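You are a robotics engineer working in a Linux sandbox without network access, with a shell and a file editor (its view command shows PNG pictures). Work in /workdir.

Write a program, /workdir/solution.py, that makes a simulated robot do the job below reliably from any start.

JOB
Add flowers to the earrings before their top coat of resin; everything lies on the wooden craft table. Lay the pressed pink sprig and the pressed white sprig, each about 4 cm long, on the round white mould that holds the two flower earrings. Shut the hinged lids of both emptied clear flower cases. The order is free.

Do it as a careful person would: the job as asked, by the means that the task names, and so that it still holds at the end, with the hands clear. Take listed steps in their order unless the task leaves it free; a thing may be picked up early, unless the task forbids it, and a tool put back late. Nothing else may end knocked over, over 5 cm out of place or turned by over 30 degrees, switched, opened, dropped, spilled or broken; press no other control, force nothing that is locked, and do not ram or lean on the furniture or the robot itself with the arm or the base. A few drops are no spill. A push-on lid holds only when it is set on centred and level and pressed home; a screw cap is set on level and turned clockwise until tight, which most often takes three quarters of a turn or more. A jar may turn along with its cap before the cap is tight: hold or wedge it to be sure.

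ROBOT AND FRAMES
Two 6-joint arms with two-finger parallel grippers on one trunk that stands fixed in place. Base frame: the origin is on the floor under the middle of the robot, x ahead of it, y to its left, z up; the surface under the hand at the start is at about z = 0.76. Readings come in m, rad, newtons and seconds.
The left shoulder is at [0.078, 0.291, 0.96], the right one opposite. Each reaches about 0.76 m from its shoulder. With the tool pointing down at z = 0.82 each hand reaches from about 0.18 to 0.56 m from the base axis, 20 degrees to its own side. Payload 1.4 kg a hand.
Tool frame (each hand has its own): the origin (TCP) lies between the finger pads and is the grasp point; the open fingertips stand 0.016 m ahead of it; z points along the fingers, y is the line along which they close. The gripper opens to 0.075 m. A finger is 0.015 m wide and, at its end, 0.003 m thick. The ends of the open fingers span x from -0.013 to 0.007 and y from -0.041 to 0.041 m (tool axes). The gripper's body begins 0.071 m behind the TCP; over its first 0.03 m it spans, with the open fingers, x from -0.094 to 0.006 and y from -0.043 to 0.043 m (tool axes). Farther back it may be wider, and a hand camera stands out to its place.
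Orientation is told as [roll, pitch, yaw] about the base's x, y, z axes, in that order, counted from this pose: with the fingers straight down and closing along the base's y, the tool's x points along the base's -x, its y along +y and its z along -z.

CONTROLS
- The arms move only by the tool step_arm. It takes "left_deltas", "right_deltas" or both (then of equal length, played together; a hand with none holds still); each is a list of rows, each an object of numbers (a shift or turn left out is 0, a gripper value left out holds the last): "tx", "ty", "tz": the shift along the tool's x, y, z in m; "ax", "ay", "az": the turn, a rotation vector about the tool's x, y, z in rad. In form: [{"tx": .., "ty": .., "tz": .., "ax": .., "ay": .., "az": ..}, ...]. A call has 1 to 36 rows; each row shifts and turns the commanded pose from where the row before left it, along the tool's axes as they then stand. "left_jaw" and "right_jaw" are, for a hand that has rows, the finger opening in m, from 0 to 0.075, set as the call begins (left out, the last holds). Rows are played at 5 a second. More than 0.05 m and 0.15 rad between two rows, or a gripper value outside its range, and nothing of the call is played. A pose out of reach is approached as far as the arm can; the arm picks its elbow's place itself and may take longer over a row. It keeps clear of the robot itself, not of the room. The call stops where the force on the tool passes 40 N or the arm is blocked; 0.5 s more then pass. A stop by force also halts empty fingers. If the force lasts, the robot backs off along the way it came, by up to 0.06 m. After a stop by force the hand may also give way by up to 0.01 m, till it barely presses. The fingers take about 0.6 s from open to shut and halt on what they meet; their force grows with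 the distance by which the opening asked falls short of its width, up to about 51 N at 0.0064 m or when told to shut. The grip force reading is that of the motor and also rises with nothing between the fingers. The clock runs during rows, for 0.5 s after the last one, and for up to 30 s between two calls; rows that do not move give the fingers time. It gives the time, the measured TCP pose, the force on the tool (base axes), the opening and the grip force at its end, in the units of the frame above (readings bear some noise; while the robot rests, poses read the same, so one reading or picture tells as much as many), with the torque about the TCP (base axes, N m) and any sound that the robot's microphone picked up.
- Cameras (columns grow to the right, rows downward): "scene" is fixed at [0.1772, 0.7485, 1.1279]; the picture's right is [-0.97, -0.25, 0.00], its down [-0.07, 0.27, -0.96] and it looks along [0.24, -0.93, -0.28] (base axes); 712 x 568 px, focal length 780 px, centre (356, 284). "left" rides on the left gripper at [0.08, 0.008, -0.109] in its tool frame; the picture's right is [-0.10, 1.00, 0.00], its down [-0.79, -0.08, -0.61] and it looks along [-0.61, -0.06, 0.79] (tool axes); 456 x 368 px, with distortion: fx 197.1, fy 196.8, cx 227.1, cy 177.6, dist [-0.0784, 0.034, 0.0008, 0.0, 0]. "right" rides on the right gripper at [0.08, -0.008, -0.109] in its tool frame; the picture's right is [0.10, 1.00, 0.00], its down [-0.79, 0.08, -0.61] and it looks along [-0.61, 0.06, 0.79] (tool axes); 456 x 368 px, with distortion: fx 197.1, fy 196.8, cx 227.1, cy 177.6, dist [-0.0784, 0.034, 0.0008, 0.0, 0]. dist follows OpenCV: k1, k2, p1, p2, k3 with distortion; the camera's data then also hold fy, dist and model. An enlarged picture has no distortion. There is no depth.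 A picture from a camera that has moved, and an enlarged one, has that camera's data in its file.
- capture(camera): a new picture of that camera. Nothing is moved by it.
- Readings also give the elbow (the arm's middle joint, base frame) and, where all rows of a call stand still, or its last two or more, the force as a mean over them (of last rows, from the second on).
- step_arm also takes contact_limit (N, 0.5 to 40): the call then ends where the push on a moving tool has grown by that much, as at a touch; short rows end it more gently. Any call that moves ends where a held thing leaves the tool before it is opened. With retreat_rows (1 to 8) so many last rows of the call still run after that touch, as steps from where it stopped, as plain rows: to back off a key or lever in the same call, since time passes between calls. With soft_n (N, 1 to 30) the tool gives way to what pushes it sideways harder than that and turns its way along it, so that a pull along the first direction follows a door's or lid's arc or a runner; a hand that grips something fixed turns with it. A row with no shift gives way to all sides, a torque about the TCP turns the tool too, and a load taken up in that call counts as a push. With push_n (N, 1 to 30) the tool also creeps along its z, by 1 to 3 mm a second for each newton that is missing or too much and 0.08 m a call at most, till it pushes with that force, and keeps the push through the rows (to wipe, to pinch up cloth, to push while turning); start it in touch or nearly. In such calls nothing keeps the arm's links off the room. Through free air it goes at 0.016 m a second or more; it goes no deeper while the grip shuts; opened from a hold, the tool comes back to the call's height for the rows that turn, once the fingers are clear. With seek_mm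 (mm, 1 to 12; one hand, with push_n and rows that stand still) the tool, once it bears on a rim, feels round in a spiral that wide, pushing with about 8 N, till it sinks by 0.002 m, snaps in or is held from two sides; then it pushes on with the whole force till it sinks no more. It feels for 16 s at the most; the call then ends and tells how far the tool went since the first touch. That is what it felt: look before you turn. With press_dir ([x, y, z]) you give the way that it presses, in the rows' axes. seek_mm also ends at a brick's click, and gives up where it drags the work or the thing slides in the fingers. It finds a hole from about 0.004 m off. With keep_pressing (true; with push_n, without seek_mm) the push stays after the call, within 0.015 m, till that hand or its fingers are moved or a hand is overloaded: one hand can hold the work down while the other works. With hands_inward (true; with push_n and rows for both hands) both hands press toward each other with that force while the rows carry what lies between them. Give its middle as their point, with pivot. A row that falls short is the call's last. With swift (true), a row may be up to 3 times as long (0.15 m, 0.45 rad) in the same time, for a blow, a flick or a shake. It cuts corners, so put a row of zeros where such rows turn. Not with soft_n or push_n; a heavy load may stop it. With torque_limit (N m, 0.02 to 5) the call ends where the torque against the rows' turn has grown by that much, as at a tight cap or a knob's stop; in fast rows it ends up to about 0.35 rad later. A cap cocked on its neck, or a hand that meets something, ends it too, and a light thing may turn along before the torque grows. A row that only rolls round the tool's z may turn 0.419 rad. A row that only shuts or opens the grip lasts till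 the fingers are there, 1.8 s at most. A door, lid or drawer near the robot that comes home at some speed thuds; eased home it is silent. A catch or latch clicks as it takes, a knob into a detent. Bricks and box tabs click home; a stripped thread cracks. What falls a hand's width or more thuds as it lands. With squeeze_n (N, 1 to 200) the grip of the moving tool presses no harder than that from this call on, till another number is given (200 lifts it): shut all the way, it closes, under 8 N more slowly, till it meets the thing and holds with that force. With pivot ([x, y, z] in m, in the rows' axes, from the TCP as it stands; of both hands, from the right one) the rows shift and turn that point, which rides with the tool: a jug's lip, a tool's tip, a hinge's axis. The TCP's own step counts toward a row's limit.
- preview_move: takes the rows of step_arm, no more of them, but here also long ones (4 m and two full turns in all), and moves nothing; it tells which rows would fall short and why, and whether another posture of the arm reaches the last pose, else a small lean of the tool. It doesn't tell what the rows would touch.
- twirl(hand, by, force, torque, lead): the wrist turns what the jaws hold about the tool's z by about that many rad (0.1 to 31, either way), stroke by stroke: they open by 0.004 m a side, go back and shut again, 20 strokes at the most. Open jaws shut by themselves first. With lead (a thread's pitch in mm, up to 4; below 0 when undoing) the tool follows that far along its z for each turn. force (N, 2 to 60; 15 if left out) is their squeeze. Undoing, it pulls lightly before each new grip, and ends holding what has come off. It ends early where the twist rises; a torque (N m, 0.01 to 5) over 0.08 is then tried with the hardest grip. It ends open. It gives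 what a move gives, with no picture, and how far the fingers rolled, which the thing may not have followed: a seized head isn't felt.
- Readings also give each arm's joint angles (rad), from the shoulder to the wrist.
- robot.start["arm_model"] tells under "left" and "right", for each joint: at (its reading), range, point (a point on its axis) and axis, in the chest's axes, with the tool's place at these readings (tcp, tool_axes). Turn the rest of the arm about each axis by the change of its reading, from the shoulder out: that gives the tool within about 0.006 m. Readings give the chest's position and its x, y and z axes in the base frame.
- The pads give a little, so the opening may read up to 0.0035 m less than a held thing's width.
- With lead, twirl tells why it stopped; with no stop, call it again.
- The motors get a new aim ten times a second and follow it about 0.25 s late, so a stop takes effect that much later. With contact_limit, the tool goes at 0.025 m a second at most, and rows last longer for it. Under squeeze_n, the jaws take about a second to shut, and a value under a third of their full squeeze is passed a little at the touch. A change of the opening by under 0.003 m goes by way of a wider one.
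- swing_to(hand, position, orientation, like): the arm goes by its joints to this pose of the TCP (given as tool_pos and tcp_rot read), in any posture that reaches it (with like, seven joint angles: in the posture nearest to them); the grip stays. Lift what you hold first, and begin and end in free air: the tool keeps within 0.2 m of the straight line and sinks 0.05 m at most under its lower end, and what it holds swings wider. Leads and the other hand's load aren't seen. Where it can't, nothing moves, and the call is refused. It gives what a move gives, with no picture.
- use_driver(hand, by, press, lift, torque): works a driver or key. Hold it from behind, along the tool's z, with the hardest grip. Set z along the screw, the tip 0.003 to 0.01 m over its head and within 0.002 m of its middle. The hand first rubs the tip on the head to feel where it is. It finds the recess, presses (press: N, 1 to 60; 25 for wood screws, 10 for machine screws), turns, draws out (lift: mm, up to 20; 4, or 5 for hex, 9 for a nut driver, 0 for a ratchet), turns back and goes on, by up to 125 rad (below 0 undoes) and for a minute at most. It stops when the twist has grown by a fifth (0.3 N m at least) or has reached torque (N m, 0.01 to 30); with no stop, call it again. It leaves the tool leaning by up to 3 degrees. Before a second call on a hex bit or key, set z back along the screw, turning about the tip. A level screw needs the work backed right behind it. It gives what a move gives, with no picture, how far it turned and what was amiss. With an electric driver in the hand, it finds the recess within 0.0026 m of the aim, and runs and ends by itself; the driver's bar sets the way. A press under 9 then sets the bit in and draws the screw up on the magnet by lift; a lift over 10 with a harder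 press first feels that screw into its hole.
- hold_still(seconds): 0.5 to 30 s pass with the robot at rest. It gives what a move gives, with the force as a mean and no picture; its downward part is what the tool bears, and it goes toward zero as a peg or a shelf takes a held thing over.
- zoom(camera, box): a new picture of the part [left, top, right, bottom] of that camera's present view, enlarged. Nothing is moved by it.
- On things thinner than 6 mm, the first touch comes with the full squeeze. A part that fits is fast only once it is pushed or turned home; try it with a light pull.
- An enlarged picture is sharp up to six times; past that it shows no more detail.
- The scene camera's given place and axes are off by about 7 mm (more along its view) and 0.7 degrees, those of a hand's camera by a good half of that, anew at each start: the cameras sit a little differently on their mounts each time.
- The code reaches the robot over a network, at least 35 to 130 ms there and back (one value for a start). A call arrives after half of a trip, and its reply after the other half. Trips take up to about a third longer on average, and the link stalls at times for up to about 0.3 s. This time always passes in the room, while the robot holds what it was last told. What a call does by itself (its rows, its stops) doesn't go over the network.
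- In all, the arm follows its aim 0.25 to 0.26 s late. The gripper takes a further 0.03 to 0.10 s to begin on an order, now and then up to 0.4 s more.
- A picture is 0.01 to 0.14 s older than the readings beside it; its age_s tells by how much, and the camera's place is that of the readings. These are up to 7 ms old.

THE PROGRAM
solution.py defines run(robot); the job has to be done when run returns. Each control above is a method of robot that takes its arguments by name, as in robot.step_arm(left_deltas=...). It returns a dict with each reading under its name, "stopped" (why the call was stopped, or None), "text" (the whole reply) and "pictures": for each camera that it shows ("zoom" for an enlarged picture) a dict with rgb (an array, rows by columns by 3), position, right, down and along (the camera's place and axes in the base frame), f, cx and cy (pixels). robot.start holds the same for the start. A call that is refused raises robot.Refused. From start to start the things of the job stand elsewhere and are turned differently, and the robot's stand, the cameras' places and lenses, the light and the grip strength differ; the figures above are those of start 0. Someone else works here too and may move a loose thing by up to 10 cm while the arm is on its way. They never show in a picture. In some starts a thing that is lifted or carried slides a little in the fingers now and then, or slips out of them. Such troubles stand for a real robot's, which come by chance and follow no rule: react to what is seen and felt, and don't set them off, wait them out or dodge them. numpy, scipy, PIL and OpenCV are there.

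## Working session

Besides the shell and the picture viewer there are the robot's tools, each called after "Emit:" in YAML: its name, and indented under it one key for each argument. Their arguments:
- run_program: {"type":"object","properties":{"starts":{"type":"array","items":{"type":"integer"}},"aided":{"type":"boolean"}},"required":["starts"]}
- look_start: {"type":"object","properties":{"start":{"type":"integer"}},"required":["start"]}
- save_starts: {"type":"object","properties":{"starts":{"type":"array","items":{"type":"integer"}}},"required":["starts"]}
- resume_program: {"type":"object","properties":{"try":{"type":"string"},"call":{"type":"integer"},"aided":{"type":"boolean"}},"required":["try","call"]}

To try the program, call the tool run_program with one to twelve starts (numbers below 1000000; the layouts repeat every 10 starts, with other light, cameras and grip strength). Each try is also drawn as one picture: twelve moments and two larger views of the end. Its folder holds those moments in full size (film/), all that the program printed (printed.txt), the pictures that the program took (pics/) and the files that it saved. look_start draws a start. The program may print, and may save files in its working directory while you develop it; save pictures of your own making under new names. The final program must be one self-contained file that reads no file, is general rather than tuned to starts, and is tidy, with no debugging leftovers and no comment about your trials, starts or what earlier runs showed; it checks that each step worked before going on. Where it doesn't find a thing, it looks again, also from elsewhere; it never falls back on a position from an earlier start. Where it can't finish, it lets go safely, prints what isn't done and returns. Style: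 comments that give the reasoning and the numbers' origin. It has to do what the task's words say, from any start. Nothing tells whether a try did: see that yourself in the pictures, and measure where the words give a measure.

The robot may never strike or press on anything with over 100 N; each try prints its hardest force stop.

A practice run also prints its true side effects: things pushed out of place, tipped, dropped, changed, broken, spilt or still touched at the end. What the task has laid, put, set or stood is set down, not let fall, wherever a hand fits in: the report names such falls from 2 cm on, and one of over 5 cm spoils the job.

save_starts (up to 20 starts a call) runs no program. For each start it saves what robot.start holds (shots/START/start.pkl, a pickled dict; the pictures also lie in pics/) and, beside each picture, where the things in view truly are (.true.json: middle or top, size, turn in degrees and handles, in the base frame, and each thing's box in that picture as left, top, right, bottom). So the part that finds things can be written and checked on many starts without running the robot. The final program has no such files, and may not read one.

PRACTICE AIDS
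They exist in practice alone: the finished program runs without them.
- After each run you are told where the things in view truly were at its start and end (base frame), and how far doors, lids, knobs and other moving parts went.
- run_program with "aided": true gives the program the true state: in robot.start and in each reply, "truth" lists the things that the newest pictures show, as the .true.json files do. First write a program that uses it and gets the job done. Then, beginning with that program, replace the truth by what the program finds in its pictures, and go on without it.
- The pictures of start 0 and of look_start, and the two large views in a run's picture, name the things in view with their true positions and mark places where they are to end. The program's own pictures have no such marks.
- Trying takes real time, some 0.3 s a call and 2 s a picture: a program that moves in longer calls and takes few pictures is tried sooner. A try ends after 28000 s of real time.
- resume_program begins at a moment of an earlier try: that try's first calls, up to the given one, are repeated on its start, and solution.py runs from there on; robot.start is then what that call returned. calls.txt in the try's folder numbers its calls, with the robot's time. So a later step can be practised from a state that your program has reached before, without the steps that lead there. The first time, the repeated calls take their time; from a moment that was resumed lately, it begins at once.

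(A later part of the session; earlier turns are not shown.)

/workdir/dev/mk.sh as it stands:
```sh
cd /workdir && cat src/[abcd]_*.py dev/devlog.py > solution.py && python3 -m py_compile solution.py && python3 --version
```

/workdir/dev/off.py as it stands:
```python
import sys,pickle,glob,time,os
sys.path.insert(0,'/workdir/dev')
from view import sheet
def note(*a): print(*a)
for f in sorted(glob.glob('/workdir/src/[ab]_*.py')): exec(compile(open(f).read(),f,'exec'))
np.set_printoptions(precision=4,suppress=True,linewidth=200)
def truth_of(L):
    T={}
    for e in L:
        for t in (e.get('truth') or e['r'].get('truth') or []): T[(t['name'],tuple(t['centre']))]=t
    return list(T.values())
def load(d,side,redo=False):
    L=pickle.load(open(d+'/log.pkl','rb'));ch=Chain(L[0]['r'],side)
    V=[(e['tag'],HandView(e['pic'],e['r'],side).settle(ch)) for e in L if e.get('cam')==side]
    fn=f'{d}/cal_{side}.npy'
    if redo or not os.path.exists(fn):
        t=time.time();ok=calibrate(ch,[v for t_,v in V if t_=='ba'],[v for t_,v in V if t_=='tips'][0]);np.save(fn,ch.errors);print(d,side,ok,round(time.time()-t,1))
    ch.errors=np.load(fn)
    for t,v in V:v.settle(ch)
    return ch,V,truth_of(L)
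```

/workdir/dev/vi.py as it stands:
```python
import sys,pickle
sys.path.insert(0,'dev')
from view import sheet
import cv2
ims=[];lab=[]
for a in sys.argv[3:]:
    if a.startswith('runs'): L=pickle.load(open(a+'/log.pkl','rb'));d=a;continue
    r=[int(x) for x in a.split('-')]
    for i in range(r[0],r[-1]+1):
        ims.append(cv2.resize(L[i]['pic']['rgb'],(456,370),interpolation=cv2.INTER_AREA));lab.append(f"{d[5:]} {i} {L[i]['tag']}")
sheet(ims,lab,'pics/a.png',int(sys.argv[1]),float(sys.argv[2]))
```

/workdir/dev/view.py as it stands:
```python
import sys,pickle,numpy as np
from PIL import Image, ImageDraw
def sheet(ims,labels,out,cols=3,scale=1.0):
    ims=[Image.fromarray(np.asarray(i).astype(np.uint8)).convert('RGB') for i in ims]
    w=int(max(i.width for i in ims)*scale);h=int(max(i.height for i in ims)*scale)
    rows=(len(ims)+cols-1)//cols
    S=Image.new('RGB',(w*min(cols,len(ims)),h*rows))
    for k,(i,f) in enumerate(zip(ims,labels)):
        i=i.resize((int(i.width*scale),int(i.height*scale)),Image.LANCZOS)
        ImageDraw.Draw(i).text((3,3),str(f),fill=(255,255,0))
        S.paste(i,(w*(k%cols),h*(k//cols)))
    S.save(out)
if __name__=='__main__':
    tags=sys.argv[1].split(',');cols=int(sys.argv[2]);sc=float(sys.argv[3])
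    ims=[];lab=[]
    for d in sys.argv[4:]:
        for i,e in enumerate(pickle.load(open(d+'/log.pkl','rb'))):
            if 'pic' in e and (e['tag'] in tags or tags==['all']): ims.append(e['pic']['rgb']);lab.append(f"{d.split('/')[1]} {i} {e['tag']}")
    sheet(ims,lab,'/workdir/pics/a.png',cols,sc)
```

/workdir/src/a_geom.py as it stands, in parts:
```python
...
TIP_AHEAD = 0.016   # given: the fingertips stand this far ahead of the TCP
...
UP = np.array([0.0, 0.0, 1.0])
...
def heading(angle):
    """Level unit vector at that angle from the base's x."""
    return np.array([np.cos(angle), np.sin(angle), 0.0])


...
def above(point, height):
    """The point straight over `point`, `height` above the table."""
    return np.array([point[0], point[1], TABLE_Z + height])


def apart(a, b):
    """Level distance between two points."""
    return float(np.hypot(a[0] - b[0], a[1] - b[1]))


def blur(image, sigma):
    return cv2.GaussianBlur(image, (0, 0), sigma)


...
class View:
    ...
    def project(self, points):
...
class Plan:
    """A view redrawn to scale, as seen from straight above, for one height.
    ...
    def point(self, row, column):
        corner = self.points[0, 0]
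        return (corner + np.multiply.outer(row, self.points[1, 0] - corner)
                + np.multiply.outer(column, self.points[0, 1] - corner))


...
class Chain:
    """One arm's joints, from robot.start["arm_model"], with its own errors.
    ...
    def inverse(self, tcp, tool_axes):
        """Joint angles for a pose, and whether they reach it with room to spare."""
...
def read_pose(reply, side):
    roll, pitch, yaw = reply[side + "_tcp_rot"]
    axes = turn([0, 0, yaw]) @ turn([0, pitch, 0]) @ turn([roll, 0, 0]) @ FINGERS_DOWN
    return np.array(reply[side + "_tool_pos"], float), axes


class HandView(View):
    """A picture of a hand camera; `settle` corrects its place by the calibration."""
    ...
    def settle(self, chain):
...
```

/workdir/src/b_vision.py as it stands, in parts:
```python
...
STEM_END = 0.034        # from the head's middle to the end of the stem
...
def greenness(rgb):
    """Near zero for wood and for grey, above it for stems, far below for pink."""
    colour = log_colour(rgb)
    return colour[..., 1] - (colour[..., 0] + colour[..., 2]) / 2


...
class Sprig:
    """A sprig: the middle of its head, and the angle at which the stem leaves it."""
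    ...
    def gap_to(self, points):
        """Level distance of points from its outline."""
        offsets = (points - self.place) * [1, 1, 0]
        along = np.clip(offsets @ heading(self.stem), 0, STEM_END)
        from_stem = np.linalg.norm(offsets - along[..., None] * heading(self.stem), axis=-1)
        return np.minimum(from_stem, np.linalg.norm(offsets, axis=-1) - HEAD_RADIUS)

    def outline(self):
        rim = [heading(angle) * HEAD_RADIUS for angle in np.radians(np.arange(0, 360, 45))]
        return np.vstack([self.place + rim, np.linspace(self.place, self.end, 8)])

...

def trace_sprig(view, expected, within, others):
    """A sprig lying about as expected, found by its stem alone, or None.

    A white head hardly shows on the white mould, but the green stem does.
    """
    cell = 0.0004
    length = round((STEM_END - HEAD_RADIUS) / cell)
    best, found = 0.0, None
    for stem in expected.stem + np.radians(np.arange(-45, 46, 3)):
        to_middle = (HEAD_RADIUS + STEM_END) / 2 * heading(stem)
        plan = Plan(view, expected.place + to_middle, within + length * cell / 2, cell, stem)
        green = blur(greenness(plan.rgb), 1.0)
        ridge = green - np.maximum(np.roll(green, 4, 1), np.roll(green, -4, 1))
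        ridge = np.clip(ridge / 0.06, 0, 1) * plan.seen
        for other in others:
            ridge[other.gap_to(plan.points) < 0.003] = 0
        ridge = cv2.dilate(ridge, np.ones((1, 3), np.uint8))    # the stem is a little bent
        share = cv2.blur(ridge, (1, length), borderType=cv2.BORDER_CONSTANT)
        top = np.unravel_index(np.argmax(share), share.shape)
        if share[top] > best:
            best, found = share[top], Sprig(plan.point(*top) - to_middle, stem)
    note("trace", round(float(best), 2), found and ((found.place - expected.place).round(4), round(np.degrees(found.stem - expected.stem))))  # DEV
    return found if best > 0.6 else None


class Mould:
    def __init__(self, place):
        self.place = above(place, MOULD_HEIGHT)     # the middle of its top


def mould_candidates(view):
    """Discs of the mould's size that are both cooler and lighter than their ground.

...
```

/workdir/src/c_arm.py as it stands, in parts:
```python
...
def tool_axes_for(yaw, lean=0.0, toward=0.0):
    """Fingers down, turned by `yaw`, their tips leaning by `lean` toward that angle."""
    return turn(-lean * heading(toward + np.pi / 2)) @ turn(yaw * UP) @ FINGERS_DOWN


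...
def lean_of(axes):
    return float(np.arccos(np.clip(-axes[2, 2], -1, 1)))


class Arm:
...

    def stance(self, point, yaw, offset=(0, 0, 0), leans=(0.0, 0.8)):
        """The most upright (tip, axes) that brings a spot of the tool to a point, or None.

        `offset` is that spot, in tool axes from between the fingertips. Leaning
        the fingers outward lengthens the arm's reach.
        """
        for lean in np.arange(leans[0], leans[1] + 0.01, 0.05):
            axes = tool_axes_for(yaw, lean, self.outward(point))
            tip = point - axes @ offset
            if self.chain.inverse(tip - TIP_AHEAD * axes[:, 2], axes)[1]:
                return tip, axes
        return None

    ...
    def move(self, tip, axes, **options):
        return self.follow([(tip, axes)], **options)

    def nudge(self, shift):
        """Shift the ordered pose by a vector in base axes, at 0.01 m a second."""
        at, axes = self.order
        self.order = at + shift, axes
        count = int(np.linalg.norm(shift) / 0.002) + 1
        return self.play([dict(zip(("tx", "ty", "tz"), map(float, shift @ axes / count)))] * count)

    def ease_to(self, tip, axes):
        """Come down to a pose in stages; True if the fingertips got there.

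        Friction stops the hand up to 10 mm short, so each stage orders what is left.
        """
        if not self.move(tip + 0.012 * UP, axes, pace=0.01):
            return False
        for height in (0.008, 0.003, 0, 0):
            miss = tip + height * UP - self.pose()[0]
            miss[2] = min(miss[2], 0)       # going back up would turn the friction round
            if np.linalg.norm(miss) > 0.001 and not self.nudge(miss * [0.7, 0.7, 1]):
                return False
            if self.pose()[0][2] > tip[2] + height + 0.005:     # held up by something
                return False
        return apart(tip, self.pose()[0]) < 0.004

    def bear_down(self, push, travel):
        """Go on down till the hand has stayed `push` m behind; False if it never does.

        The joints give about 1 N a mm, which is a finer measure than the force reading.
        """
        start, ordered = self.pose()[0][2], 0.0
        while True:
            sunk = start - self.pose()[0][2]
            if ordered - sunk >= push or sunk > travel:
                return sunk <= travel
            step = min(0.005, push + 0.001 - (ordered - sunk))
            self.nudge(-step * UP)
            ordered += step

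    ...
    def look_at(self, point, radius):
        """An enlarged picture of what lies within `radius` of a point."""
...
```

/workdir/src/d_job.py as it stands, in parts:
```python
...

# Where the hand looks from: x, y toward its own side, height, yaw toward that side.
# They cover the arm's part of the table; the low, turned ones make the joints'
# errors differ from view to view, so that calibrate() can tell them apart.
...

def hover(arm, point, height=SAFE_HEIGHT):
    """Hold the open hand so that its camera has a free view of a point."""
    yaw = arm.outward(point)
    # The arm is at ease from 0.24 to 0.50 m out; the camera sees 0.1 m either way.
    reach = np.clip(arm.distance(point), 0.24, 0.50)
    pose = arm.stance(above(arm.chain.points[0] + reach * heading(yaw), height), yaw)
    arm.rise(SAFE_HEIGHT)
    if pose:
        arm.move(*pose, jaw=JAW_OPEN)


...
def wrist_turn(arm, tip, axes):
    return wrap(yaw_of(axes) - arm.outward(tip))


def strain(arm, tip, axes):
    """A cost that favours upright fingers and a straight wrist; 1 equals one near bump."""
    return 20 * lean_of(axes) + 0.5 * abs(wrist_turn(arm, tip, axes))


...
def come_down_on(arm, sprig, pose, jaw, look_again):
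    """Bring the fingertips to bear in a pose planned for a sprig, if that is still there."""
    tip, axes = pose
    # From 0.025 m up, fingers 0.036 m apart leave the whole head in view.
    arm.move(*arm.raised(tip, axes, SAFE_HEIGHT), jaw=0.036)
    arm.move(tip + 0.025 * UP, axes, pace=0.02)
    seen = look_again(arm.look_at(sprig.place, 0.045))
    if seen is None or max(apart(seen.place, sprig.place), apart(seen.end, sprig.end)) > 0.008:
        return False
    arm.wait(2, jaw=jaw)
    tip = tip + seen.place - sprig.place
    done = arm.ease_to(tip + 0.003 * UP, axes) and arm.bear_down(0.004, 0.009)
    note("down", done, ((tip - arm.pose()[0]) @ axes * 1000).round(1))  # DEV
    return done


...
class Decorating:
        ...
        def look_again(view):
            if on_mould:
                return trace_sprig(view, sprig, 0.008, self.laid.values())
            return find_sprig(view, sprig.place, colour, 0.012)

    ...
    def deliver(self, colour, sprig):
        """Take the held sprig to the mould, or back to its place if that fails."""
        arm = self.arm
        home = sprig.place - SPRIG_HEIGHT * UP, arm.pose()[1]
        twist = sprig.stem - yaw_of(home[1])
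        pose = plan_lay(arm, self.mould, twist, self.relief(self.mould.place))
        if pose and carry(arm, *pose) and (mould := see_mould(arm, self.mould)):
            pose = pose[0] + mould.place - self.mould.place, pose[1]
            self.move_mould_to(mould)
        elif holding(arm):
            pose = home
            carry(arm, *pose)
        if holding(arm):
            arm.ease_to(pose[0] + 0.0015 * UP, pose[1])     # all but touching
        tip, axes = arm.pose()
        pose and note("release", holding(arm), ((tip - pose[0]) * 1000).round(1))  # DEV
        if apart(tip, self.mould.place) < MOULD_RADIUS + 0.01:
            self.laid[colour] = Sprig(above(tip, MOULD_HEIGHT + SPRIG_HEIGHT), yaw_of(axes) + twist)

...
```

Emit:
resume_program:
  try: "008_start9"
  call: 104

```text
start 9: the program ran to its end; ended at 139 s after 8 calls; force stops 0; side effects: none; picture: runs/010_start9/film.png
truly, at the start (base frame, m): pressed sprig middle [0.401, -0.273, 0.761], turned 150.0 degrees; round silicone mould middle [0.55, -0.25, 0.765], turned -90.0 degrees; pressed sprig middle [0.254, -0.178, 0.761], turned -1.0 degrees; pink flower case lid middle [0.54, 0.155, 0.803], turned to 110.0 degrees (shut 0.0, open 125.0); white flower case lid middle [0.535, 0.255, 0.803], turned to 110.0 degrees (shut 0.0, open 125.0); white flower case middle [0.495, 0.255, 0.767], turned -90.0 degrees; pink flower case middle [0.5, 0.155, 0.767], turned -90.0 degrees; tweezers middle [0.52, -0.028, 0.764], turned 7.0 degrees; tweezer leaf middle [0.511, -0.024, 0.764], turned to -0.0 degrees (shut 0.0, open 5.0); flower dish middle [0.505, 0.045, 0.767], turned -90.0 degrees; teardrop mould middle [0.53, 0.36, 0.764], turned -90.0 degrees; agate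 palette middle [0.557, -0.169, 0.763], turned -90.0 degrees; flower earring middle [0.555, -0.232, 0.769], turned -90.0 degrees; flower earring middle [0.552, -0.268, 0.769], turned -90.0 degrees; silicone spatula middle [0.631, 0.367, 0.764], turned -20.0 degrees; nozzle collar middle [0.615, -0.251, 0.779], turned 48.0 degrees
truly, at the end (base frame, m): pressed sprig middle [0.558, -0.263, 0.772], turned -172.0 degrees; round silicone mould middle [0.55, -0.25, 0.765], turned -90.0 degrees; pressed sprig middle [0.34, -0.219, 0.761], turned 13.0 degrees; pink flower case lid middle [0.489, 0.156, 0.775], turned to -0.0 degrees (shut 0.0, open 125.0); white flower case lid middle [0.488, 0.255, 0.775], turned to -0.0 degrees (shut 0.0, open 125.0); white flower case middle [0.489, 0.255, 0.767], turned -90.0 degrees; agate palette middle [0.557, -0.169, 0.763], turned -90.0 degrees; tweezers middle [0.52, -0.028, 0.764], turned 7.0 degrees; tweezer leaf middle [0.511, -0.024, 0.764], turned to -0.0 degrees (shut 0.0, open 5.0); flower earring middle [0.555, -0.232, 0.769], turned -90.0 degrees; flower earring middle [0.552, -0.268, 0.769], turned -90.0 degrees; teardrop mould middle [0.53, 0.36, 0.764], turned -90.0 degrees; pink flower case middle [0.49, 0.156, 0.767], turned -90.0 degrees; flower dish middle [0.505, 0.045, 0.767], turned -90.0 degrees; pointed cap middle [0.52, -0.415, 0.784], turned -90.0 degrees; nozzle collar middle [0.615, -0.251, 0.779], turned 48.0 degrees
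truly, parts that move: pink flower case lid turns from 0 (shut) to 125 (open) degrees: 110 at the start, -0 to 110 on the way, -0 at the end; white flower case lid turns from 0 (shut) to 125 (open) degrees: 110 at the start, -0 to 110 on the way, -0 at the end; tweezer leaf turns from 0 (shut) to 5 (open) degrees: -0 at the start, -0 to -0 on the way, -0 at the end; thirty second key slides from 0 (shut) to 2 (open) mm: -0 at the start, -0 to -0 on the way, -0 at the end; sixty second key slides from 0 (shut) to 2 (open) mm: -0 at the start, -0 to -0 on the way, -0 at the end; two minute key slides from 0 (shut) to 2 (open) mm: -0 at the start, -0 to -0 on the way, -0 at the end; stop key slides from 0 (shut) to 2 (open) mm: -0 at the start, -0 to -0 on the way, -0 at the end; lamp drawer slides from 0 (shut) to 125 (open) mm: 0 at the start, 0 to 0 on the way, 0 at the end
0.0131
```

```bash
cd /workdir && d=$(ls -d runs/010*); python3 dev/vi.py 3 0.9 $d 1-6
```

```text
(no output)
```

View /workdir/pics/a.png

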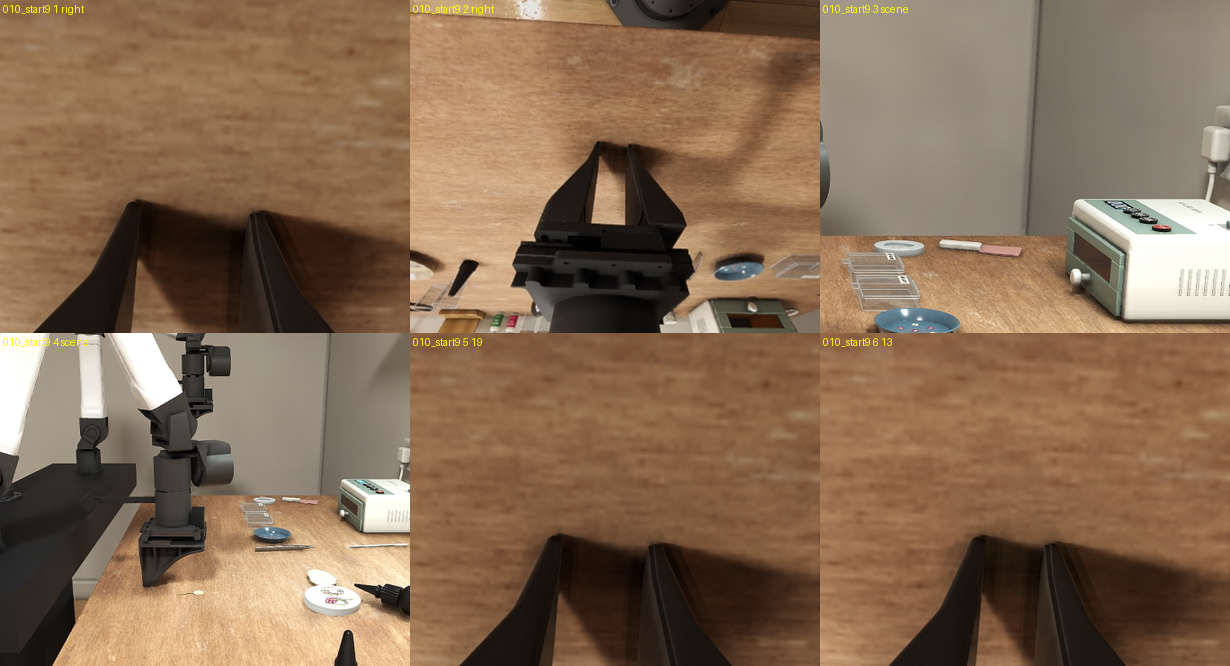

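```bash
cd /workdir && grep -ho "'heard': '[^']*'" runs/008_*/out.txt | sort | uniq -c; python3 - <<'E'
p='src/b_vision.py';s=open(p).read()
a=s.index('def trace_sprig');b=s.index('class Mould')
s=s[:a]+'''def trace_sprig(view, expected, within, others):
    """A sprig lying about as expected, found by its stem alone, or None.

    A white head hardly shows on the white mould, but the green stem does.
    """
    cell = 0.0003
    length, beyond = round(0.023 / cell), round(0.006 / cell)   # the bare stem, and past its end
    ground = np.median(greenness(view.rgb)[view.free > 0])
    best, found = 0.0, None
    for stem in expected.stem + np.radians(np.arange(-45, 46, 3)):
        plan = Plan(view, expected.end, within + length * cell, cell, stem)
        green = blur(greenness(plan.rgb), 1.0)
        beside = np.maximum(np.roll(green, 5, 1), np.roll(green, -5, 1))
        line = np.clip((green - np.maximum(beside, ground)) / 0.08, 0, 1) * plan.seen
        for other in others:
            line[other.gap_to(plan.points) < 0.002] = 0
        line = cv2.dilate(line, np.ones((1, 3), np.uint8))      # the stem is a little bent
        # Rows run along the stem: it ends where a line leads up to a spot and none goes on.
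        total = np.cumsum(line, 0)
        score = ((total - np.roll(total, length, 0)) / length
                 - 0.4 * (np.roll(total, -beyond, 0) - total) / beyond)
        score[np.linalg.norm(plan.points - expected.end, axis=2) > within] = 0
        top = np.unravel_index(np.argmax(score), score.shape)
        if score[top] > best:
            best, found = score[top], Sprig(plan.point(*top) - STEM_END * heading(stem), stem)
    note("trace", round(float(best), 2), found and ((found.place - expected.place).round(4)[:2], round(np.degrees(found.stem - expected.stem))))  # DEV
    TRACE[:] = best, found  # DEV
    return found if best > 0.65 else None


TRACE = []  # DEV
'''+s[b:]
open(p,'w').write(s)
E
cat > dev/t10.py <<'E'
exec(open('dev/off.py').read())
note=lambda *a:None
ims=[];lab=[]
for d in sys.argv[1:]:
    L=pickle.load(open(d+'/log.pkl','rb'));ch=Chain(L[0]['r'],'right')
    I=[i for i,e in enumerate(L) if e['tag']=='see_mould'][:1]+[i for i,e in enumerate(L) if e['tag']=='inspect'][1:2]
    for i in I:
        e=L[i];ch.errors=e['errors'];v=HandView(e['pic'],e['r'],'right').settle(ch)
        m=mould_candidates(v)[0][1]
        R=[];t=time.time()
        for a in np.radians([0,90,180,270]):
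            trace_sprig(v,Sprig(m.place+0.001*UP-0.02*heading(a),a),0.03,[]);R.append(tuple(TRACE))
        R.sort(key=lambda r:-r[0]);R=R[:1];R2=[]
        for a in np.radians([0,90,180,270]):
            trace_sprig(v,Sprig(m.place+0.001*UP-0.02*heading(a),a),0.03,[R[0][1]]);R2.append(tuple(TRACE))
        R.append(max(R2,key=lambda r:r[0]))
        im=v.rgb.copy()
        for s,f in R:
            for p in v.project(f.outline()[[0,1,2,3,4,5,6,7,15]]): cv2.circle(im,tuple(p.astype(int)),2,(0,0,255),-1)
        ims.append(im);lab.append(f'{d[9:]} {i} '+' '.join(f'{s:.2f}' for s,f in R))
print(time.time()-t)
sheet(ims,lab,'pics/a.png',4,0.8)
E
python3 dev/t10.py runs/008_*
```

```text
     10 'heard': 'thud'
3.74025559425354
```

View /workdir/pics/a.png

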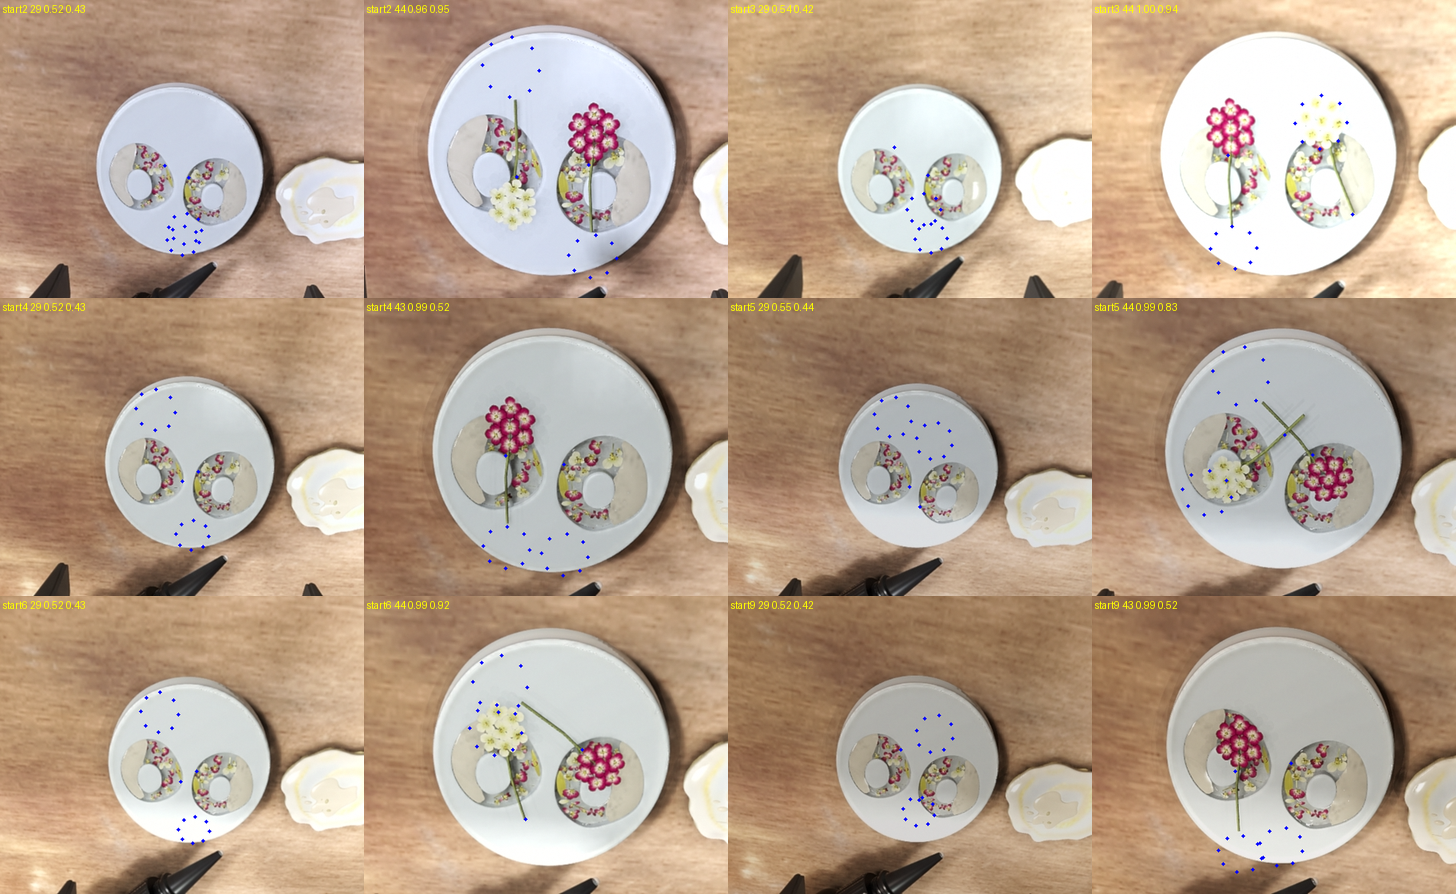

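```bash
cd /workdir && python3 - <<'E'
p='src/b_vision.py';s=open(p).read()
s=s.replace("    return found if best > 0.65 else None","    return found if best > 0.7 else None    # the earrings' own pattern scores up to 0.55")
open(p,'w').write(s)
p='src/c_arm.py';s=open(p).read()
a=s.index('    def ease_to');b=s.index('    def bear_down')
s=s[:a]+'''    def ease_to(self, tip, axes, tolerance):
        """Come down to a pose; True if the fingertips got within `tolerance` sideways.

        Friction leaves the hand up to 10 mm off its order, and differently after
        each move, so every short step orders what the readings say is left.
        """
        moving = self.move(tip + 0.016 * UP, axes, pace=0.01)
        for _ in range(12):
            miss = tip - self.pose()[0]
            aside = np.hypot(*miss[:2]) > tolerance / 2
            held_up = read_pose(self.reply, self.side)[0][2] - self.order[0][2] > 0.016
            if not moving or held_up or (miss[2] > -0.001 and not aside):
                break
            moving = self.nudge(np.r_[0.6 * miss[:2] * aside, np.clip(miss[2], -0.007, 0)])
        tip_now = self.pose()[0]
        return moving and apart(tip, tip_now) < tolerance and tip_now[2] < tip[2] + 0.003

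'''+s[b:]
s=s.replace('''    def stance(self''','''    def elbow_bend(self, tip, axes):
        return self.chain.inverse(tip - TIP_AHEAD * axes[:, 2], axes)[0][3]

    def stance(self''')
open(p,'w').write(s)

p='src/d_job.py';s=open(p).read()
s=s.replace('''    """A cost that favours upright fingers and a straight wrist; 1 equals one near bump."""
    return 20 * lean_of(axes) + 0.5 * abs(wrist_turn(arm, tip, axes))
''','''    """A cost, on the scale of one near bump, for what makes a pose less sure.

    Leaning fingers tilt the sprig, a stretched arm moves in jerks, and a camera
    over the robot's stand sees nothing.
    """
    stretch = max(0.0, 1.0 - arm.elbow_bend(tip, axes))
    return (10 * lean_of(axes) + 0.5 * abs(wrist_turn(arm, tip, axes)) + 4 * stretch
            + 2 * (over_stand(tip, axes) > 0))
''')
s=s.replace('''    seen = look_again(arm.look_at(sprig.place, 0.045))
''','''    seen = sprig if over_stand(tip, axes) else look_again(arm.look_at(sprig.place, 0.045))
''')
s=s.replace("arm.ease_to(tip + 0.003 * UP, axes)","arm.ease_to(tip + 0.003 * UP, axes, 0.003)")
s=s.replace("arm.ease_to(pose[0] + 0.0015 * UP, pose[1]) ","arm.ease_to(pose[0] + 0.001 * UP, pose[1], 0.006) ")
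s=s.replace('''def hover(arm''','''def over_stand(tip, axes):
    """How far the hand's camera is back over the robot's own stand, which hides the table."""
    return max(0.0, STAND_FRONT - (tip + axes @ CAMERA)[0])


def hover(arm''')
s=s.replace('''    pose = arm.stance(above(arm.chain.points[0] + reach * heading(yaw), height), yaw)
''','''    tip = above(arm.chain.points[0] + reach * heading(yaw), height)
    pose = arm.stance(tip + [over_stand(tip, tool_axes_for(yaw)), 0, 0], yaw)
''')
s=s.replace('''
# Where the hand looks from''','''CAMERA = (0.08, 0, -0.125)      # given: from the fingertips, in tool axes
STAND_FRONT = 0.175     # x of the front edge of the robot's stand, with 0.01 m to spare

# Where the hand looks from''')
open(p,'w').write(s)
E
sh dev/mk.sh
```

```text
Python 3.13.15
```

Emit:
run_program:
  starts: [20,21,24,25,27,28]

```text
start 20: the program ran to its end; ended at 161 s after 125 calls; force stops 0; side effects: none; picture: runs/011_start20/film.png
truly, at the start (base frame, m): pressed sprig middle [0.289, -0.282, 0.761], turned -4.0 degrees; round silicone mould middle [0.5, -0.3, 0.765], turned -90.0 degrees; pressed sprig middle [0.441, -0.214, 0.761], turned 122.0 degrees; pink flower case lid middle [0.49, 0.105, 0.803], turned to 110.0 degrees (shut 0.0, open 125.0); white flower case lid middle [0.485, 0.205, 0.803], turned to 110.0 degrees (shut 0.0, open 125.0); tweezers middle [0.47, -0.078, 0.764], turned 7.0 degrees; tweezer leaf middle [0.461, -0.074, 0.764], turned to -0.0 degrees (shut 0.0, open 5.0); flower dish middle [0.455, -0.005, 0.767], turned -90.0 degrees; agate palette middle [0.507, -0.219, 0.763], turned -90.0 degrees; pink flower case middle [0.45, 0.105, 0.767], turned -90.0 degrees; white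 flower case middle [0.445, 0.205, 0.767], turned -90.0 degrees; flower earring middle [0.505, -0.282, 0.769], turned -90.0 degrees; flower earring middle [0.502, -0.318, 0.769], turned -90.0 degrees; teardrop mould middle [0.48, 0.31, 0.764], turned -90.0 degrees; nozzle collar middle [0.565, -0.301, 0.779], turned 48.0 degrees; stir stick middle [0.66, -0.055, 0.762], turned 6.0 degrees
truly, at the end (base frame, m): pressed sprig middle [0.489, -0.293, 0.772], turned 63.0 degrees; round silicone mould middle [0.5, -0.299, 0.765], turned -90.0 degrees; pressed sprig middle [0.511, -0.305, 0.772], turned -132.0 degrees; pink flower case lid middle [0.443, 0.104, 0.775], turned to -0.0 degrees (shut 0.0, open 125.0); white flower case lid middle [0.439, 0.204, 0.775], turned to -0.0 degrees (shut 0.0, open 125.0); white flower case middle [0.44, 0.204, 0.767], turned -90.0 degrees; teardrop mould middle [0.48, 0.31, 0.764], turned -90.0 degrees; flower earring middle [0.501, -0.317, 0.769], turned -90.0 degrees; flower earring middle [0.504, -0.282, 0.769], turned -90.0 degrees; pointed cap middle [0.47, -0.465, 0.784], turned -90.0 degrees; agate palette middle [0.507, -0.219, 0.763], turned -90.0 degrees; pink flower case middle [0.444, 0.104, 0.767], turned -91.0 degrees; nozzle collar middle [0.565, -0.301, 0.779], turned 48.0 degrees; silicone spatula middle [0.581, 0.317, 0.764], turned -20.0 degrees; tweezers middle [0.47, -0.078, 0.764], turned 7.0 degrees; tweezer leaf middle [0.461, -0.074, 0.764], turned to -0.0 degrees (shut 0.0, open 5.0)
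truly, parts that move: pink flower case lid turns from 0 (shut) to 125 (open) degrees: 110 at the start, -0 to 110 on the way, -0 at the end; white flower case lid turns from 0 (shut) to 125 (open) degrees: 110 at the start, -0 to 110 on the way, -0 at the end; tweezer leaf turns from 0 (shut) to 5 (open) degrees: -0 at the start, -0 to -0 on the way, -0 at the end; thirty second key slides from 0 (shut) to 2 (open) mm: -0 at the start, -0 to -0 on the way, -0 at the end; sixty second key slides from 0 (shut) to 2 (open) mm: -0 at the start, -0 to -0 on the way, -0 at the end; two minute key slides from 0 (shut) to 2 (open) mm: -0 at the start, -0 to -0 on the way, -0 at the end; lamp drawer slides from 0 (shut) to 125 (open) mm: 0 at the start, 0 to 0 on the way, 0 at the end; stop key slides from 0 (shut) to 2 (open) mm: -0 at the start, -0 to -0 on the way, -0 at the end
Done.

start 21: the program ran to its end; ended at 173 s after 132 calls; force stops 0; side effects: none; picture: runs/011_start21/film.png
truly, at the start (base frame, m): pressed sprig middle [0.222, -0.086, 0.761], turned -98.0 degrees; round silicone mould middle [0.5, -0.25, 0.765], turned -90.0 degrees; pressed sprig middle [0.383, -0.168, 0.761], turned 21.0 degrees; pink flower case lid middle [0.49, 0.155, 0.803], turned to 110.0 degrees (shut 0.0, open 125.0); white flower case lid middle [0.485, 0.255, 0.803], turned to 110.0 degrees (shut 0.0, open 125.0); pink flower case middle [0.45, 0.155, 0.767], turned -90.0 degrees; white flower case middle [0.445, 0.255, 0.767], turned -90.0 degrees; flower dish middle [0.455, 0.045, 0.767], turned -90.0 degrees; teardrop mould middle [0.48, 0.36, 0.764], turned -90.0 degrees; tweezers middle [0.47, -0.028, 0.764], turned 7.0 degrees; tweezer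 leaf middle [0.461, -0.024, 0.764], turned to -0.0 degrees (shut 0.0, open 5.0); agate palette middle [0.507, -0.169, 0.763], turned -90.0 degrees; silicone spatula middle [0.581, 0.367, 0.764], turned -20.0 degrees; flower earring middle [0.505, -0.232, 0.769], turned -90.0 degrees; thirty second key middle [0.698, 0.182, 0.847], slid to -0.0 (shut 0.0, open 0.002); sixty second key middle [0.698, 0.159, 0.847], slid to -0.0 (shut 0.0, open 0.002)
truly, at the end (base frame, m): pressed sprig middle [0.49, -0.239, 0.772], turned -150.0 degrees; round silicone mould middle [0.5, -0.249, 0.765], turned -89.0 degrees; pressed sprig middle [0.499, -0.263, 0.772], turned -6.0 degrees; pink flower case lid middle [0.444, 0.154, 0.775], turned to -0.0 degrees (shut 0.0, open 125.0); white flower case lid middle [0.441, 0.255, 0.775], turned to -0.0 degrees (shut 0.0, open 125.0); white flower case middle [0.442, 0.255, 0.767], turned -90.0 degrees; pointed cap middle [0.47, -0.415, 0.784], turned -90.0 degrees; teardrop mould middle [0.48, 0.36, 0.764], turned -90.0 degrees; flower earring middle [0.502, -0.267, 0.769], turned -89.0 degrees; flower earring middle [0.504, -0.231, 0.769], turned -90.0 degrees; pink flower case middle [0.445, 0.155, 0.767], turned -90.0 degrees; finished ring middle [0.465, -0.507, 0.765], turned -70.0 degrees; agate palette middle [0.507, -0.169, 0.763], turned -90.0 degrees; trinket dish middle [0.465, -0.525, 0.767], turned -90.0 degrees; nozzle collar middle [0.565, -0.251, 0.779], turned 48.0 degrees; finished ring middle [0.464, -0.542, 0.765], turned -10.0 degrees
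truly, parts that move: pink flower case lid turns from 0 (shut) to 125 (open) degrees: 110 at the start, -0 to 110 on the way, -0 at the end; white flower case lid turns from 0 (shut) to 125 (open) degrees: 110 at the start, -0 to 110 on the way, -0 at the end; tweezer leaf turns from 0 (shut) to 5 (open) degrees: -0 at the start, -0 to -0 on the way, -0 at the end; thirty second key slides from 0 (shut) to 2 (open) mm: -0 at the start, -0 to -0 on the way, -0 at the end; sixty second key slides from 0 (shut) to 2 (open) mm: -0 at the start, -0 to -0 on the way, -0 at the end; two minute key slides from 0 (shut) to 2 (open) mm: -0 at the start, -0 to -0 on the way, -0 at the end; stop key slides from 0 (shut) to 2 (open) mm: -0 at the start, -0 to -0 on the way, -0 at the end; lamp drawer slides from 0 (shut) to 125 (open) mm: 0 at the start, 0 to 0 on the way, 0 at the end
Done.

start 24: the program ran to its end; ended at 157 s after 124 calls; force stops 0; side effects: none; picture: runs/011_start24/film.png
truly, at the start (base frame, m): pressed sprig middle [0.43, -0.211, 0.761], turned -176.0 degrees; round silicone mould middle [0.5, -0.3, 0.765], turned -90.0 degrees; pressed sprig middle [0.224, -0.187, 0.761], turned -177.0 degrees; pink flower case lid middle [0.49, 0.105, 0.803], turned to 110.0 degrees (shut 0.0, open 125.0); white flower case lid middle [0.485, 0.205, 0.803], turned to 110.0 degrees (shut 0.0, open 125.0); pointed cap middle [0.47, -0.465, 0.784], turned -90.0 degrees; finished ring middle [0.465, -0.557, 0.765], turned -70.0 degrees; trinket dish middle [0.465, -0.575, 0.767], turned -90.0 degrees; finished ring middle [0.464, -0.592, 0.765], turned -10.0 degrees; pink flower case middle [0.45, 0.105, 0.767], turned -90.0 degrees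; white flower case middle [0.445, 0.205, 0.767], turned -90.0 degrees; torch button middle [0.422, -0.685, 0.773], slid to -0.0 (shut 0.0, open 0.002); curing torch middle [0.47, -0.685, 0.773], turned 0.0 degrees; mixing cup middle [0.57, -0.535, 0.78], turned -90.0 degrees; flower dish middle [0.455, -0.005, 0.767], turned -90.0 degrees; flower earring middle [0.502, -0.318, 0.769], turned -90.0 degrees
truly, at the end (base frame, m): pressed sprig middle [0.501, -0.313, 0.772], turned -179.0 degrees; round silicone mould middle [0.5, -0.3, 0.765], turned -90.0 degrees; pressed sprig middle [0.502, -0.287, 0.772], turned 167.0 degrees; pink flower case lid middle [0.444, 0.104, 0.775], turned to -0.0 degrees (shut 0.0, open 125.0); white flower case lid middle [0.441, 0.205, 0.775], turned to -0.0 degrees (shut 0.0, open 125.0); teardrop mould middle [0.48, 0.31, 0.764], turned -90.0 degrees; white flower case middle [0.442, 0.205, 0.767], turned -90.0 degrees; flower earring middle [0.502, -0.318, 0.769], turned -90.0 degrees; flower earring middle [0.505, -0.282, 0.769], turned -90.0 degrees; pointed cap middle [0.47, -0.465, 0.784], turned -90.0 degrees; agate palette middle [0.507, -0.219, 0.763], turned -90.0 degrees; pink flower case middle [0.445, 0.104, 0.767], turned -91.0 degrees; silicone spatula middle [0.581, 0.317, 0.764], turned -20.0 degrees; nozzle collar middle [0.565, -0.301, 0.779], turned 48.0 degrees; tweezers middle [0.47, -0.078, 0.764], turned 7.0 degrees; tweezer leaf middle [0.461, -0.074, 0.764], turned to -0.0 degrees (shut 0.0, open 5.0)
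truly, parts that move: pink flower case lid turns from 0 (shut) to 125 (open) degrees: 110 at the start, -0 to 110 on the way, -0 at the end; white flower case lid turns from 0 (shut) to 125 (open) degrees: 110 at the start, -0 to 110 on the way, -0 at the end; torch button slides from 0 (shut) to 2 (open) mm: -0 at the start, -0 to -0 on the way, -0 at the end; tweezer leaf turns from 0 (shut) to 5 (open) degrees: -0 at the start, -0 to -0 on the way, -0 at the end; thirty second key slides from 0 (shut) to 2 (open) mm: -0 at the start, -0 to -0 on the way, -0 at the end; sixty second key slides from 0 (shut) to 2 (open) mm: -0 at the start, -0 to -0 on the way, -0 at the end; two minute key slides from 0 (shut) to 2 (open) mm: -0 at the start, -0 to -0 on the way, -0 at the end; stop key slides from 0 (shut) to 2 (open) mm: -0 at the start, -0 to -0 on the way, -0 at the end
Done.

start 25: the program ran to its end; ended at 170 s after 129 calls; force stops 0; side effects: none; picture: runs/011_start25/film.png
truly, at the start (base frame, m): pressed sprig middle [0.415, -0.008, 0.761], turned -43.0 degrees; round silicone mould middle [0.55, -0.25, 0.765], turned -90.0 degrees; pressed sprig middle [0.468, -0.242, 0.761], turned -81.0 degrees; pink flower case lid middle [0.54, 0.155, 0.803], turned to 110.0 degrees (shut 0.0, open 125.0); white flower case lid middle [0.535, 0.255, 0.803], turned to 110.0 degrees (shut 0.0, open 125.0); pointed cap middle [0.52, -0.415, 0.784], turned -90.0 degrees; finished ring middle [0.515, -0.507, 0.765], turned -70.0 degrees; trinket dish middle [0.515, -0.525, 0.767], turned -90.0 degrees; finished ring middle [0.514, -0.542, 0.765], turned -10.0 degrees; torch button middle [0.472, -0.635, 0.773], slid to -0.0 (shut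 0.0, open 0.002); white flower case middle [0.495, 0.255, 0.767], turned -90.0 degrees; curing torch middle [0.52, -0.635, 0.773], turned 0.0 degrees; pink flower case middle [0.5, 0.155, 0.767], turned -90.0 degrees; mixing cup middle [0.62, -0.485, 0.78], turned -90.0 degrees; flower dish middle [0.505, 0.045, 0.767], turned -90.0 degrees; flower earring middle [0.552, -0.268, 0.769], turned -90.0 degrees
truly, at the end (base frame, m): pressed sprig middle [0.536, -0.25, 0.772], turned -61.0 degrees; round silicone mould middle [0.55, -0.25, 0.765], turned -90.0 degrees; pressed sprig middle [0.569, -0.258, 0.772], turned 99.0 degrees; pink flower case lid middle [0.492, 0.156, 0.775], turned to -0.0 degrees (shut 0.0, open 125.0); white flower case lid middle [0.487, 0.255, 0.775], turned to -0.0 degrees (shut 0.0, open 125.0); white flower case middle [0.488, 0.255, 0.767], turned -90.0 degrees; pointed cap middle [0.52, -0.415, 0.784], turned -90.0 degrees; teardrop mould middle [0.53, 0.36, 0.764], turned -90.0 degrees; flower earring middle [0.552, -0.268, 0.769], turned -90.0 degrees; pink flower case middle [0.493, 0.156, 0.767], turned -90.0 degrees; flower earring middle [0.555, -0.232, 0.769], turned -90.0 degrees; finished ring middle [0.515, -0.507, 0.765], turned -70.0 degrees; agate palette middle [0.557, -0.169, 0.763], turned -90.0 degrees; trinket dish middle [0.515, -0.525, 0.767], turned -90.0 degrees; finished ring middle [0.514, -0.542, 0.765], turned -10.0 degrees; nozzle collar middle [0.615, -0.251, 0.779], turned 48.0 degrees
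truly, parts that move: pink flower case lid turns from 0 (shut) to 125 (open) degrees: 110 at the start, -0 to 110 on the way, -0 at the end; white flower case lid turns from 0 (shut) to 125 (open) degrees: 110 at the start, -0 to 110 on the way, -0 at the end; torch button slides from 0 (shut) to 2 (open) mm: -0 at the start, -0 to -0 on the way, -0 at the end; tweezer leaf turns from 0 (shut) to 5 (open) degrees: -0 at the start, -0 to -0 on the way, -0 at the end; lamp drawer slides from 0 (shut) to 125 (open) mm: 0 at the start, 0 to 0 on the way, 0 at the end; stop key slides from 0 (shut) to 2 (open) mm: -0 at the start, -0 to -0 on the way, -0 at the end; thirty second key slides from 0 (shut) to 2 (open) mm: -0 at the start, -0 to -0 on the way, -0 at the end; sixty second key slides from 0 (shut) to 2 (open) mm: -0 at the start, -0 to -0 on the way, -0 at the end
Done.

start 27: the program ran to its end; ended at 165 s after 128 calls; force stops 0; side effects: none; picture: runs/011_start27/film.png
truly, at the start (base frame, m): pressed sprig middle [0.426, -0.19, 0.761], turned -159.0 degrees; round silicone mould middle [0.5, -0.3, 0.765], turned -90.0 degrees; pressed sprig middle [0.288, -0.402, 0.761], turned -85.0 degrees; pink flower case lid middle [0.49, 0.105, 0.803], turned to 110.0 degrees (shut 0.0, open 125.0); white flower case lid middle [0.485, 0.205, 0.803], turned to 110.0 degrees (shut 0.0, open 125.0); white flower case middle [0.445, 0.205, 0.767], turned -90.0 degrees; pink flower case middle [0.45, 0.105, 0.767], turned -90.0 degrees; teardrop mould middle [0.48, 0.31, 0.764], turned -90.0 degrees; silicone spatula middle [0.581, 0.317, 0.764], turned -20.0 degrees; flower dish middle [0.455, -0.005, 0.767], turned -90.0 degrees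; pointed cap middle [0.47, -0.465, 0.784], turned -90.0 degrees; finished ring middle [0.465, -0.557, 0.765], turned -70.0 degrees; trinket dish middle [0.465, -0.575, 0.767], turned -90.0 degrees; thirty second key middle [0.698, 0.132, 0.847], slid to -0.0 (shut 0.0, open 0.002); sixty second key middle [0.698, 0.109, 0.847], slid to -0.0 (shut 0.0, open 0.002); tweezer leaf middle [0.461, -0.074, 0.764], turned to -0.0 degrees (shut 0.0, open 5.0)
truly, at the end (base frame, m): pressed sprig middle [0.505, -0.282, 0.772], turned -157.0 degrees; round silicone mould middle [0.5, -0.3, 0.765], turned -90.0 degrees; pressed sprig middle [0.496, -0.314, 0.772], turned -12.0 degrees; pink flower case lid middle [0.443, 0.105, 0.775], turned to -0.0 degrees (shut 0.0, open 125.0); white flower case lid middle [0.437, 0.205, 0.775], turned to -0.0 degrees (shut 0.0, open 125.0); white flower case middle [0.438, 0.205, 0.767], turned -90.0 degrees; flower earring middle [0.502, -0.318, 0.769], turned -90.0 degrees; teardrop mould middle [0.48, 0.31, 0.764], turned -90.0 degrees; flower earring middle [0.505, -0.282, 0.769], turned -90.0 degrees; pointed cap middle [0.47, -0.465, 0.784], turned -90.0 degrees; agate palette middle [0.507, -0.219, 0.763], turned -90.0 degrees; nozzle collar middle [0.565, -0.301, 0.779], turned 48.0 degrees; pink flower case middle [0.444, 0.105, 0.767], turned -91.0 degrees; tweezers middle [0.47, -0.078, 0.764], turned 7.0 degrees; tweezer leaf middle [0.461, -0.074, 0.764], turned to -0.0 degrees (shut 0.0, open 5.0); finished ring middle [0.465, -0.557, 0.765], turned -70.0 degrees
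truly, parts that move: pink flower case lid turns from 0 (shut) to 125 (open) degrees: 110 at the start, -0 to 110 on the way, -0 at the end; white flower case lid turns from 0 (shut) to 125 (open) degrees: 110 at the start, -0 to 110 on the way, -0 at the end; thirty second key slides from 0 (shut) to 2 (open) mm: -0 at the start, -0 to -0 on the way, -0 at the end; sixty second key slides from 0 (shut) to 2 (open) mm: -0 at the start, -0 to -0 on the way, -0 at the end; tweezer leaf turns from 0 (shut) to 5 (open) degrees: -0 at the start, -0 to -0 on the way, -0 at the end; two minute key slides from 0 (shut) to 2 (open) mm: -0 at the start, -0 to -0 on the way, -0 at the end; lamp drawer slides from 0 (shut) to 125 (open) mm: 0 at the start, 0 to 0 on the way, 0 at the end; stop key slides from 0 (shut) to 2 (open) mm: -0 at the start, -0 to -0 on the way, -0 at the end
Done.

start 28: the program ran to its end; ended at 191 s after 151 calls; force stops 0; side effects: none; picture: runs/011_start28/film.png
truly, at the start (base frame, m): pressed sprig middle [0.305, -0.152, 0.761], turned 121.0 degrees; round silicone mould middle [0.5, -0.3, 0.765], turned -90.0 degrees; pressed sprig middle [0.374, -0.135, 0.761], turned 152.0 degrees; pink flower case lid middle [0.49, 0.105, 0.803], turned to 110.0 degrees (shut 0.0, open 125.0); white flower case lid middle [0.485, 0.205, 0.803], turned to 110.0 degrees (shut 0.0, open 125.0); tweezers middle [0.47, -0.078, 0.764], turned 7.0 degrees; tweezer leaf middle [0.461, -0.074, 0.764], turned to -0.0 degrees (shut 0.0, open 5.0); flower dish middle [0.455, -0.005, 0.767], turned -90.0 degrees; agate palette middle [0.507, -0.219, 0.763], turned -90.0 degrees; pink flower case middle [0.45, 0.105, 0.767], turned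 -90.0 degrees; white flower case middle [0.445, 0.205, 0.767], turned -90.0 degrees; flower earring middle [0.505, -0.282, 0.769], turned -90.0 degrees; flower earring middle [0.502, -0.318, 0.769], turned -90.0 degrees; teardrop mould middle [0.48, 0.31, 0.764], turned -90.0 degrees; nozzle collar middle [0.565, -0.301, 0.779], turned 48.0 degrees; stir stick middle [0.66, -0.055, 0.762], turned 6.0 degrees
truly, at the end (base frame, m): pressed sprig middle [0.492, -0.292, 0.772], turned 63.0 degrees; round silicone mould middle [0.501, -0.3, 0.765], turned -90.0 degrees; pressed sprig middle [0.503, -0.315, 0.772], turned -178.0 degrees; pink flower case lid middle [0.442, 0.104, 0.775], turned to -0.0 degrees (shut 0.0, open 125.0); white flower case lid middle [0.44, 0.204, 0.775], turned to -0.0 degrees (shut 0.0, open 125.0); white flower case middle [0.441, 0.204, 0.767], turned -90.0 degrees; teardrop mould middle [0.48, 0.31, 0.764], turned -90.0 degrees; flower earring middle [0.502, -0.318, 0.769], turned -90.0 degrees; flower earring middle [0.506, -0.282, 0.769], turned -90.0 degrees; pink flower case middle [0.444, 0.104, 0.767], turned -91.0 degrees; agate palette middle [0.507, -0.219, 0.763], turned -90.0 degrees; silicone spatula middle [0.581, 0.317, 0.764], turned -20.0 degrees; nozzle collar middle [0.565, -0.301, 0.779], turned 48.0 degrees; finished ring middle [0.465, -0.557, 0.765], turned -70.0 degrees; tweezers middle [0.47, -0.078, 0.764], turned 7.0 degrees; tweezer leaf middle [0.461, -0.074, 0.764], turned to -0.0 degrees (shut 0.0, open 5.0)
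truly, parts that move: pink flower case lid turns from 0 (shut) to 125 (open) degrees: 110 at the start, -0 to 110 on the way, -0 at the end; white flower case lid turns from 0 (shut) to 125 (open) degrees: 110 at the start, -0 to 110 on the way, -0 at the end; tweezer leaf turns from 0 (shut) to 5 (open) degrees: -0 at the start, -0 to -0 on the way, -0 at the end; two minute key slides from 0 (shut) to 2 (open) mm: -0 at the start, -0 to -0 on the way, -0 at the end; stop key slides from 0 (shut) to 2 (open) mm: -0 at the start, -0 to -0 on the way, -0 at the end; lamp drawer slides from 0 (shut) to 125 (open) mm: 0 at the start, 0 to 0 on the way, 0 at the end
Done.
```

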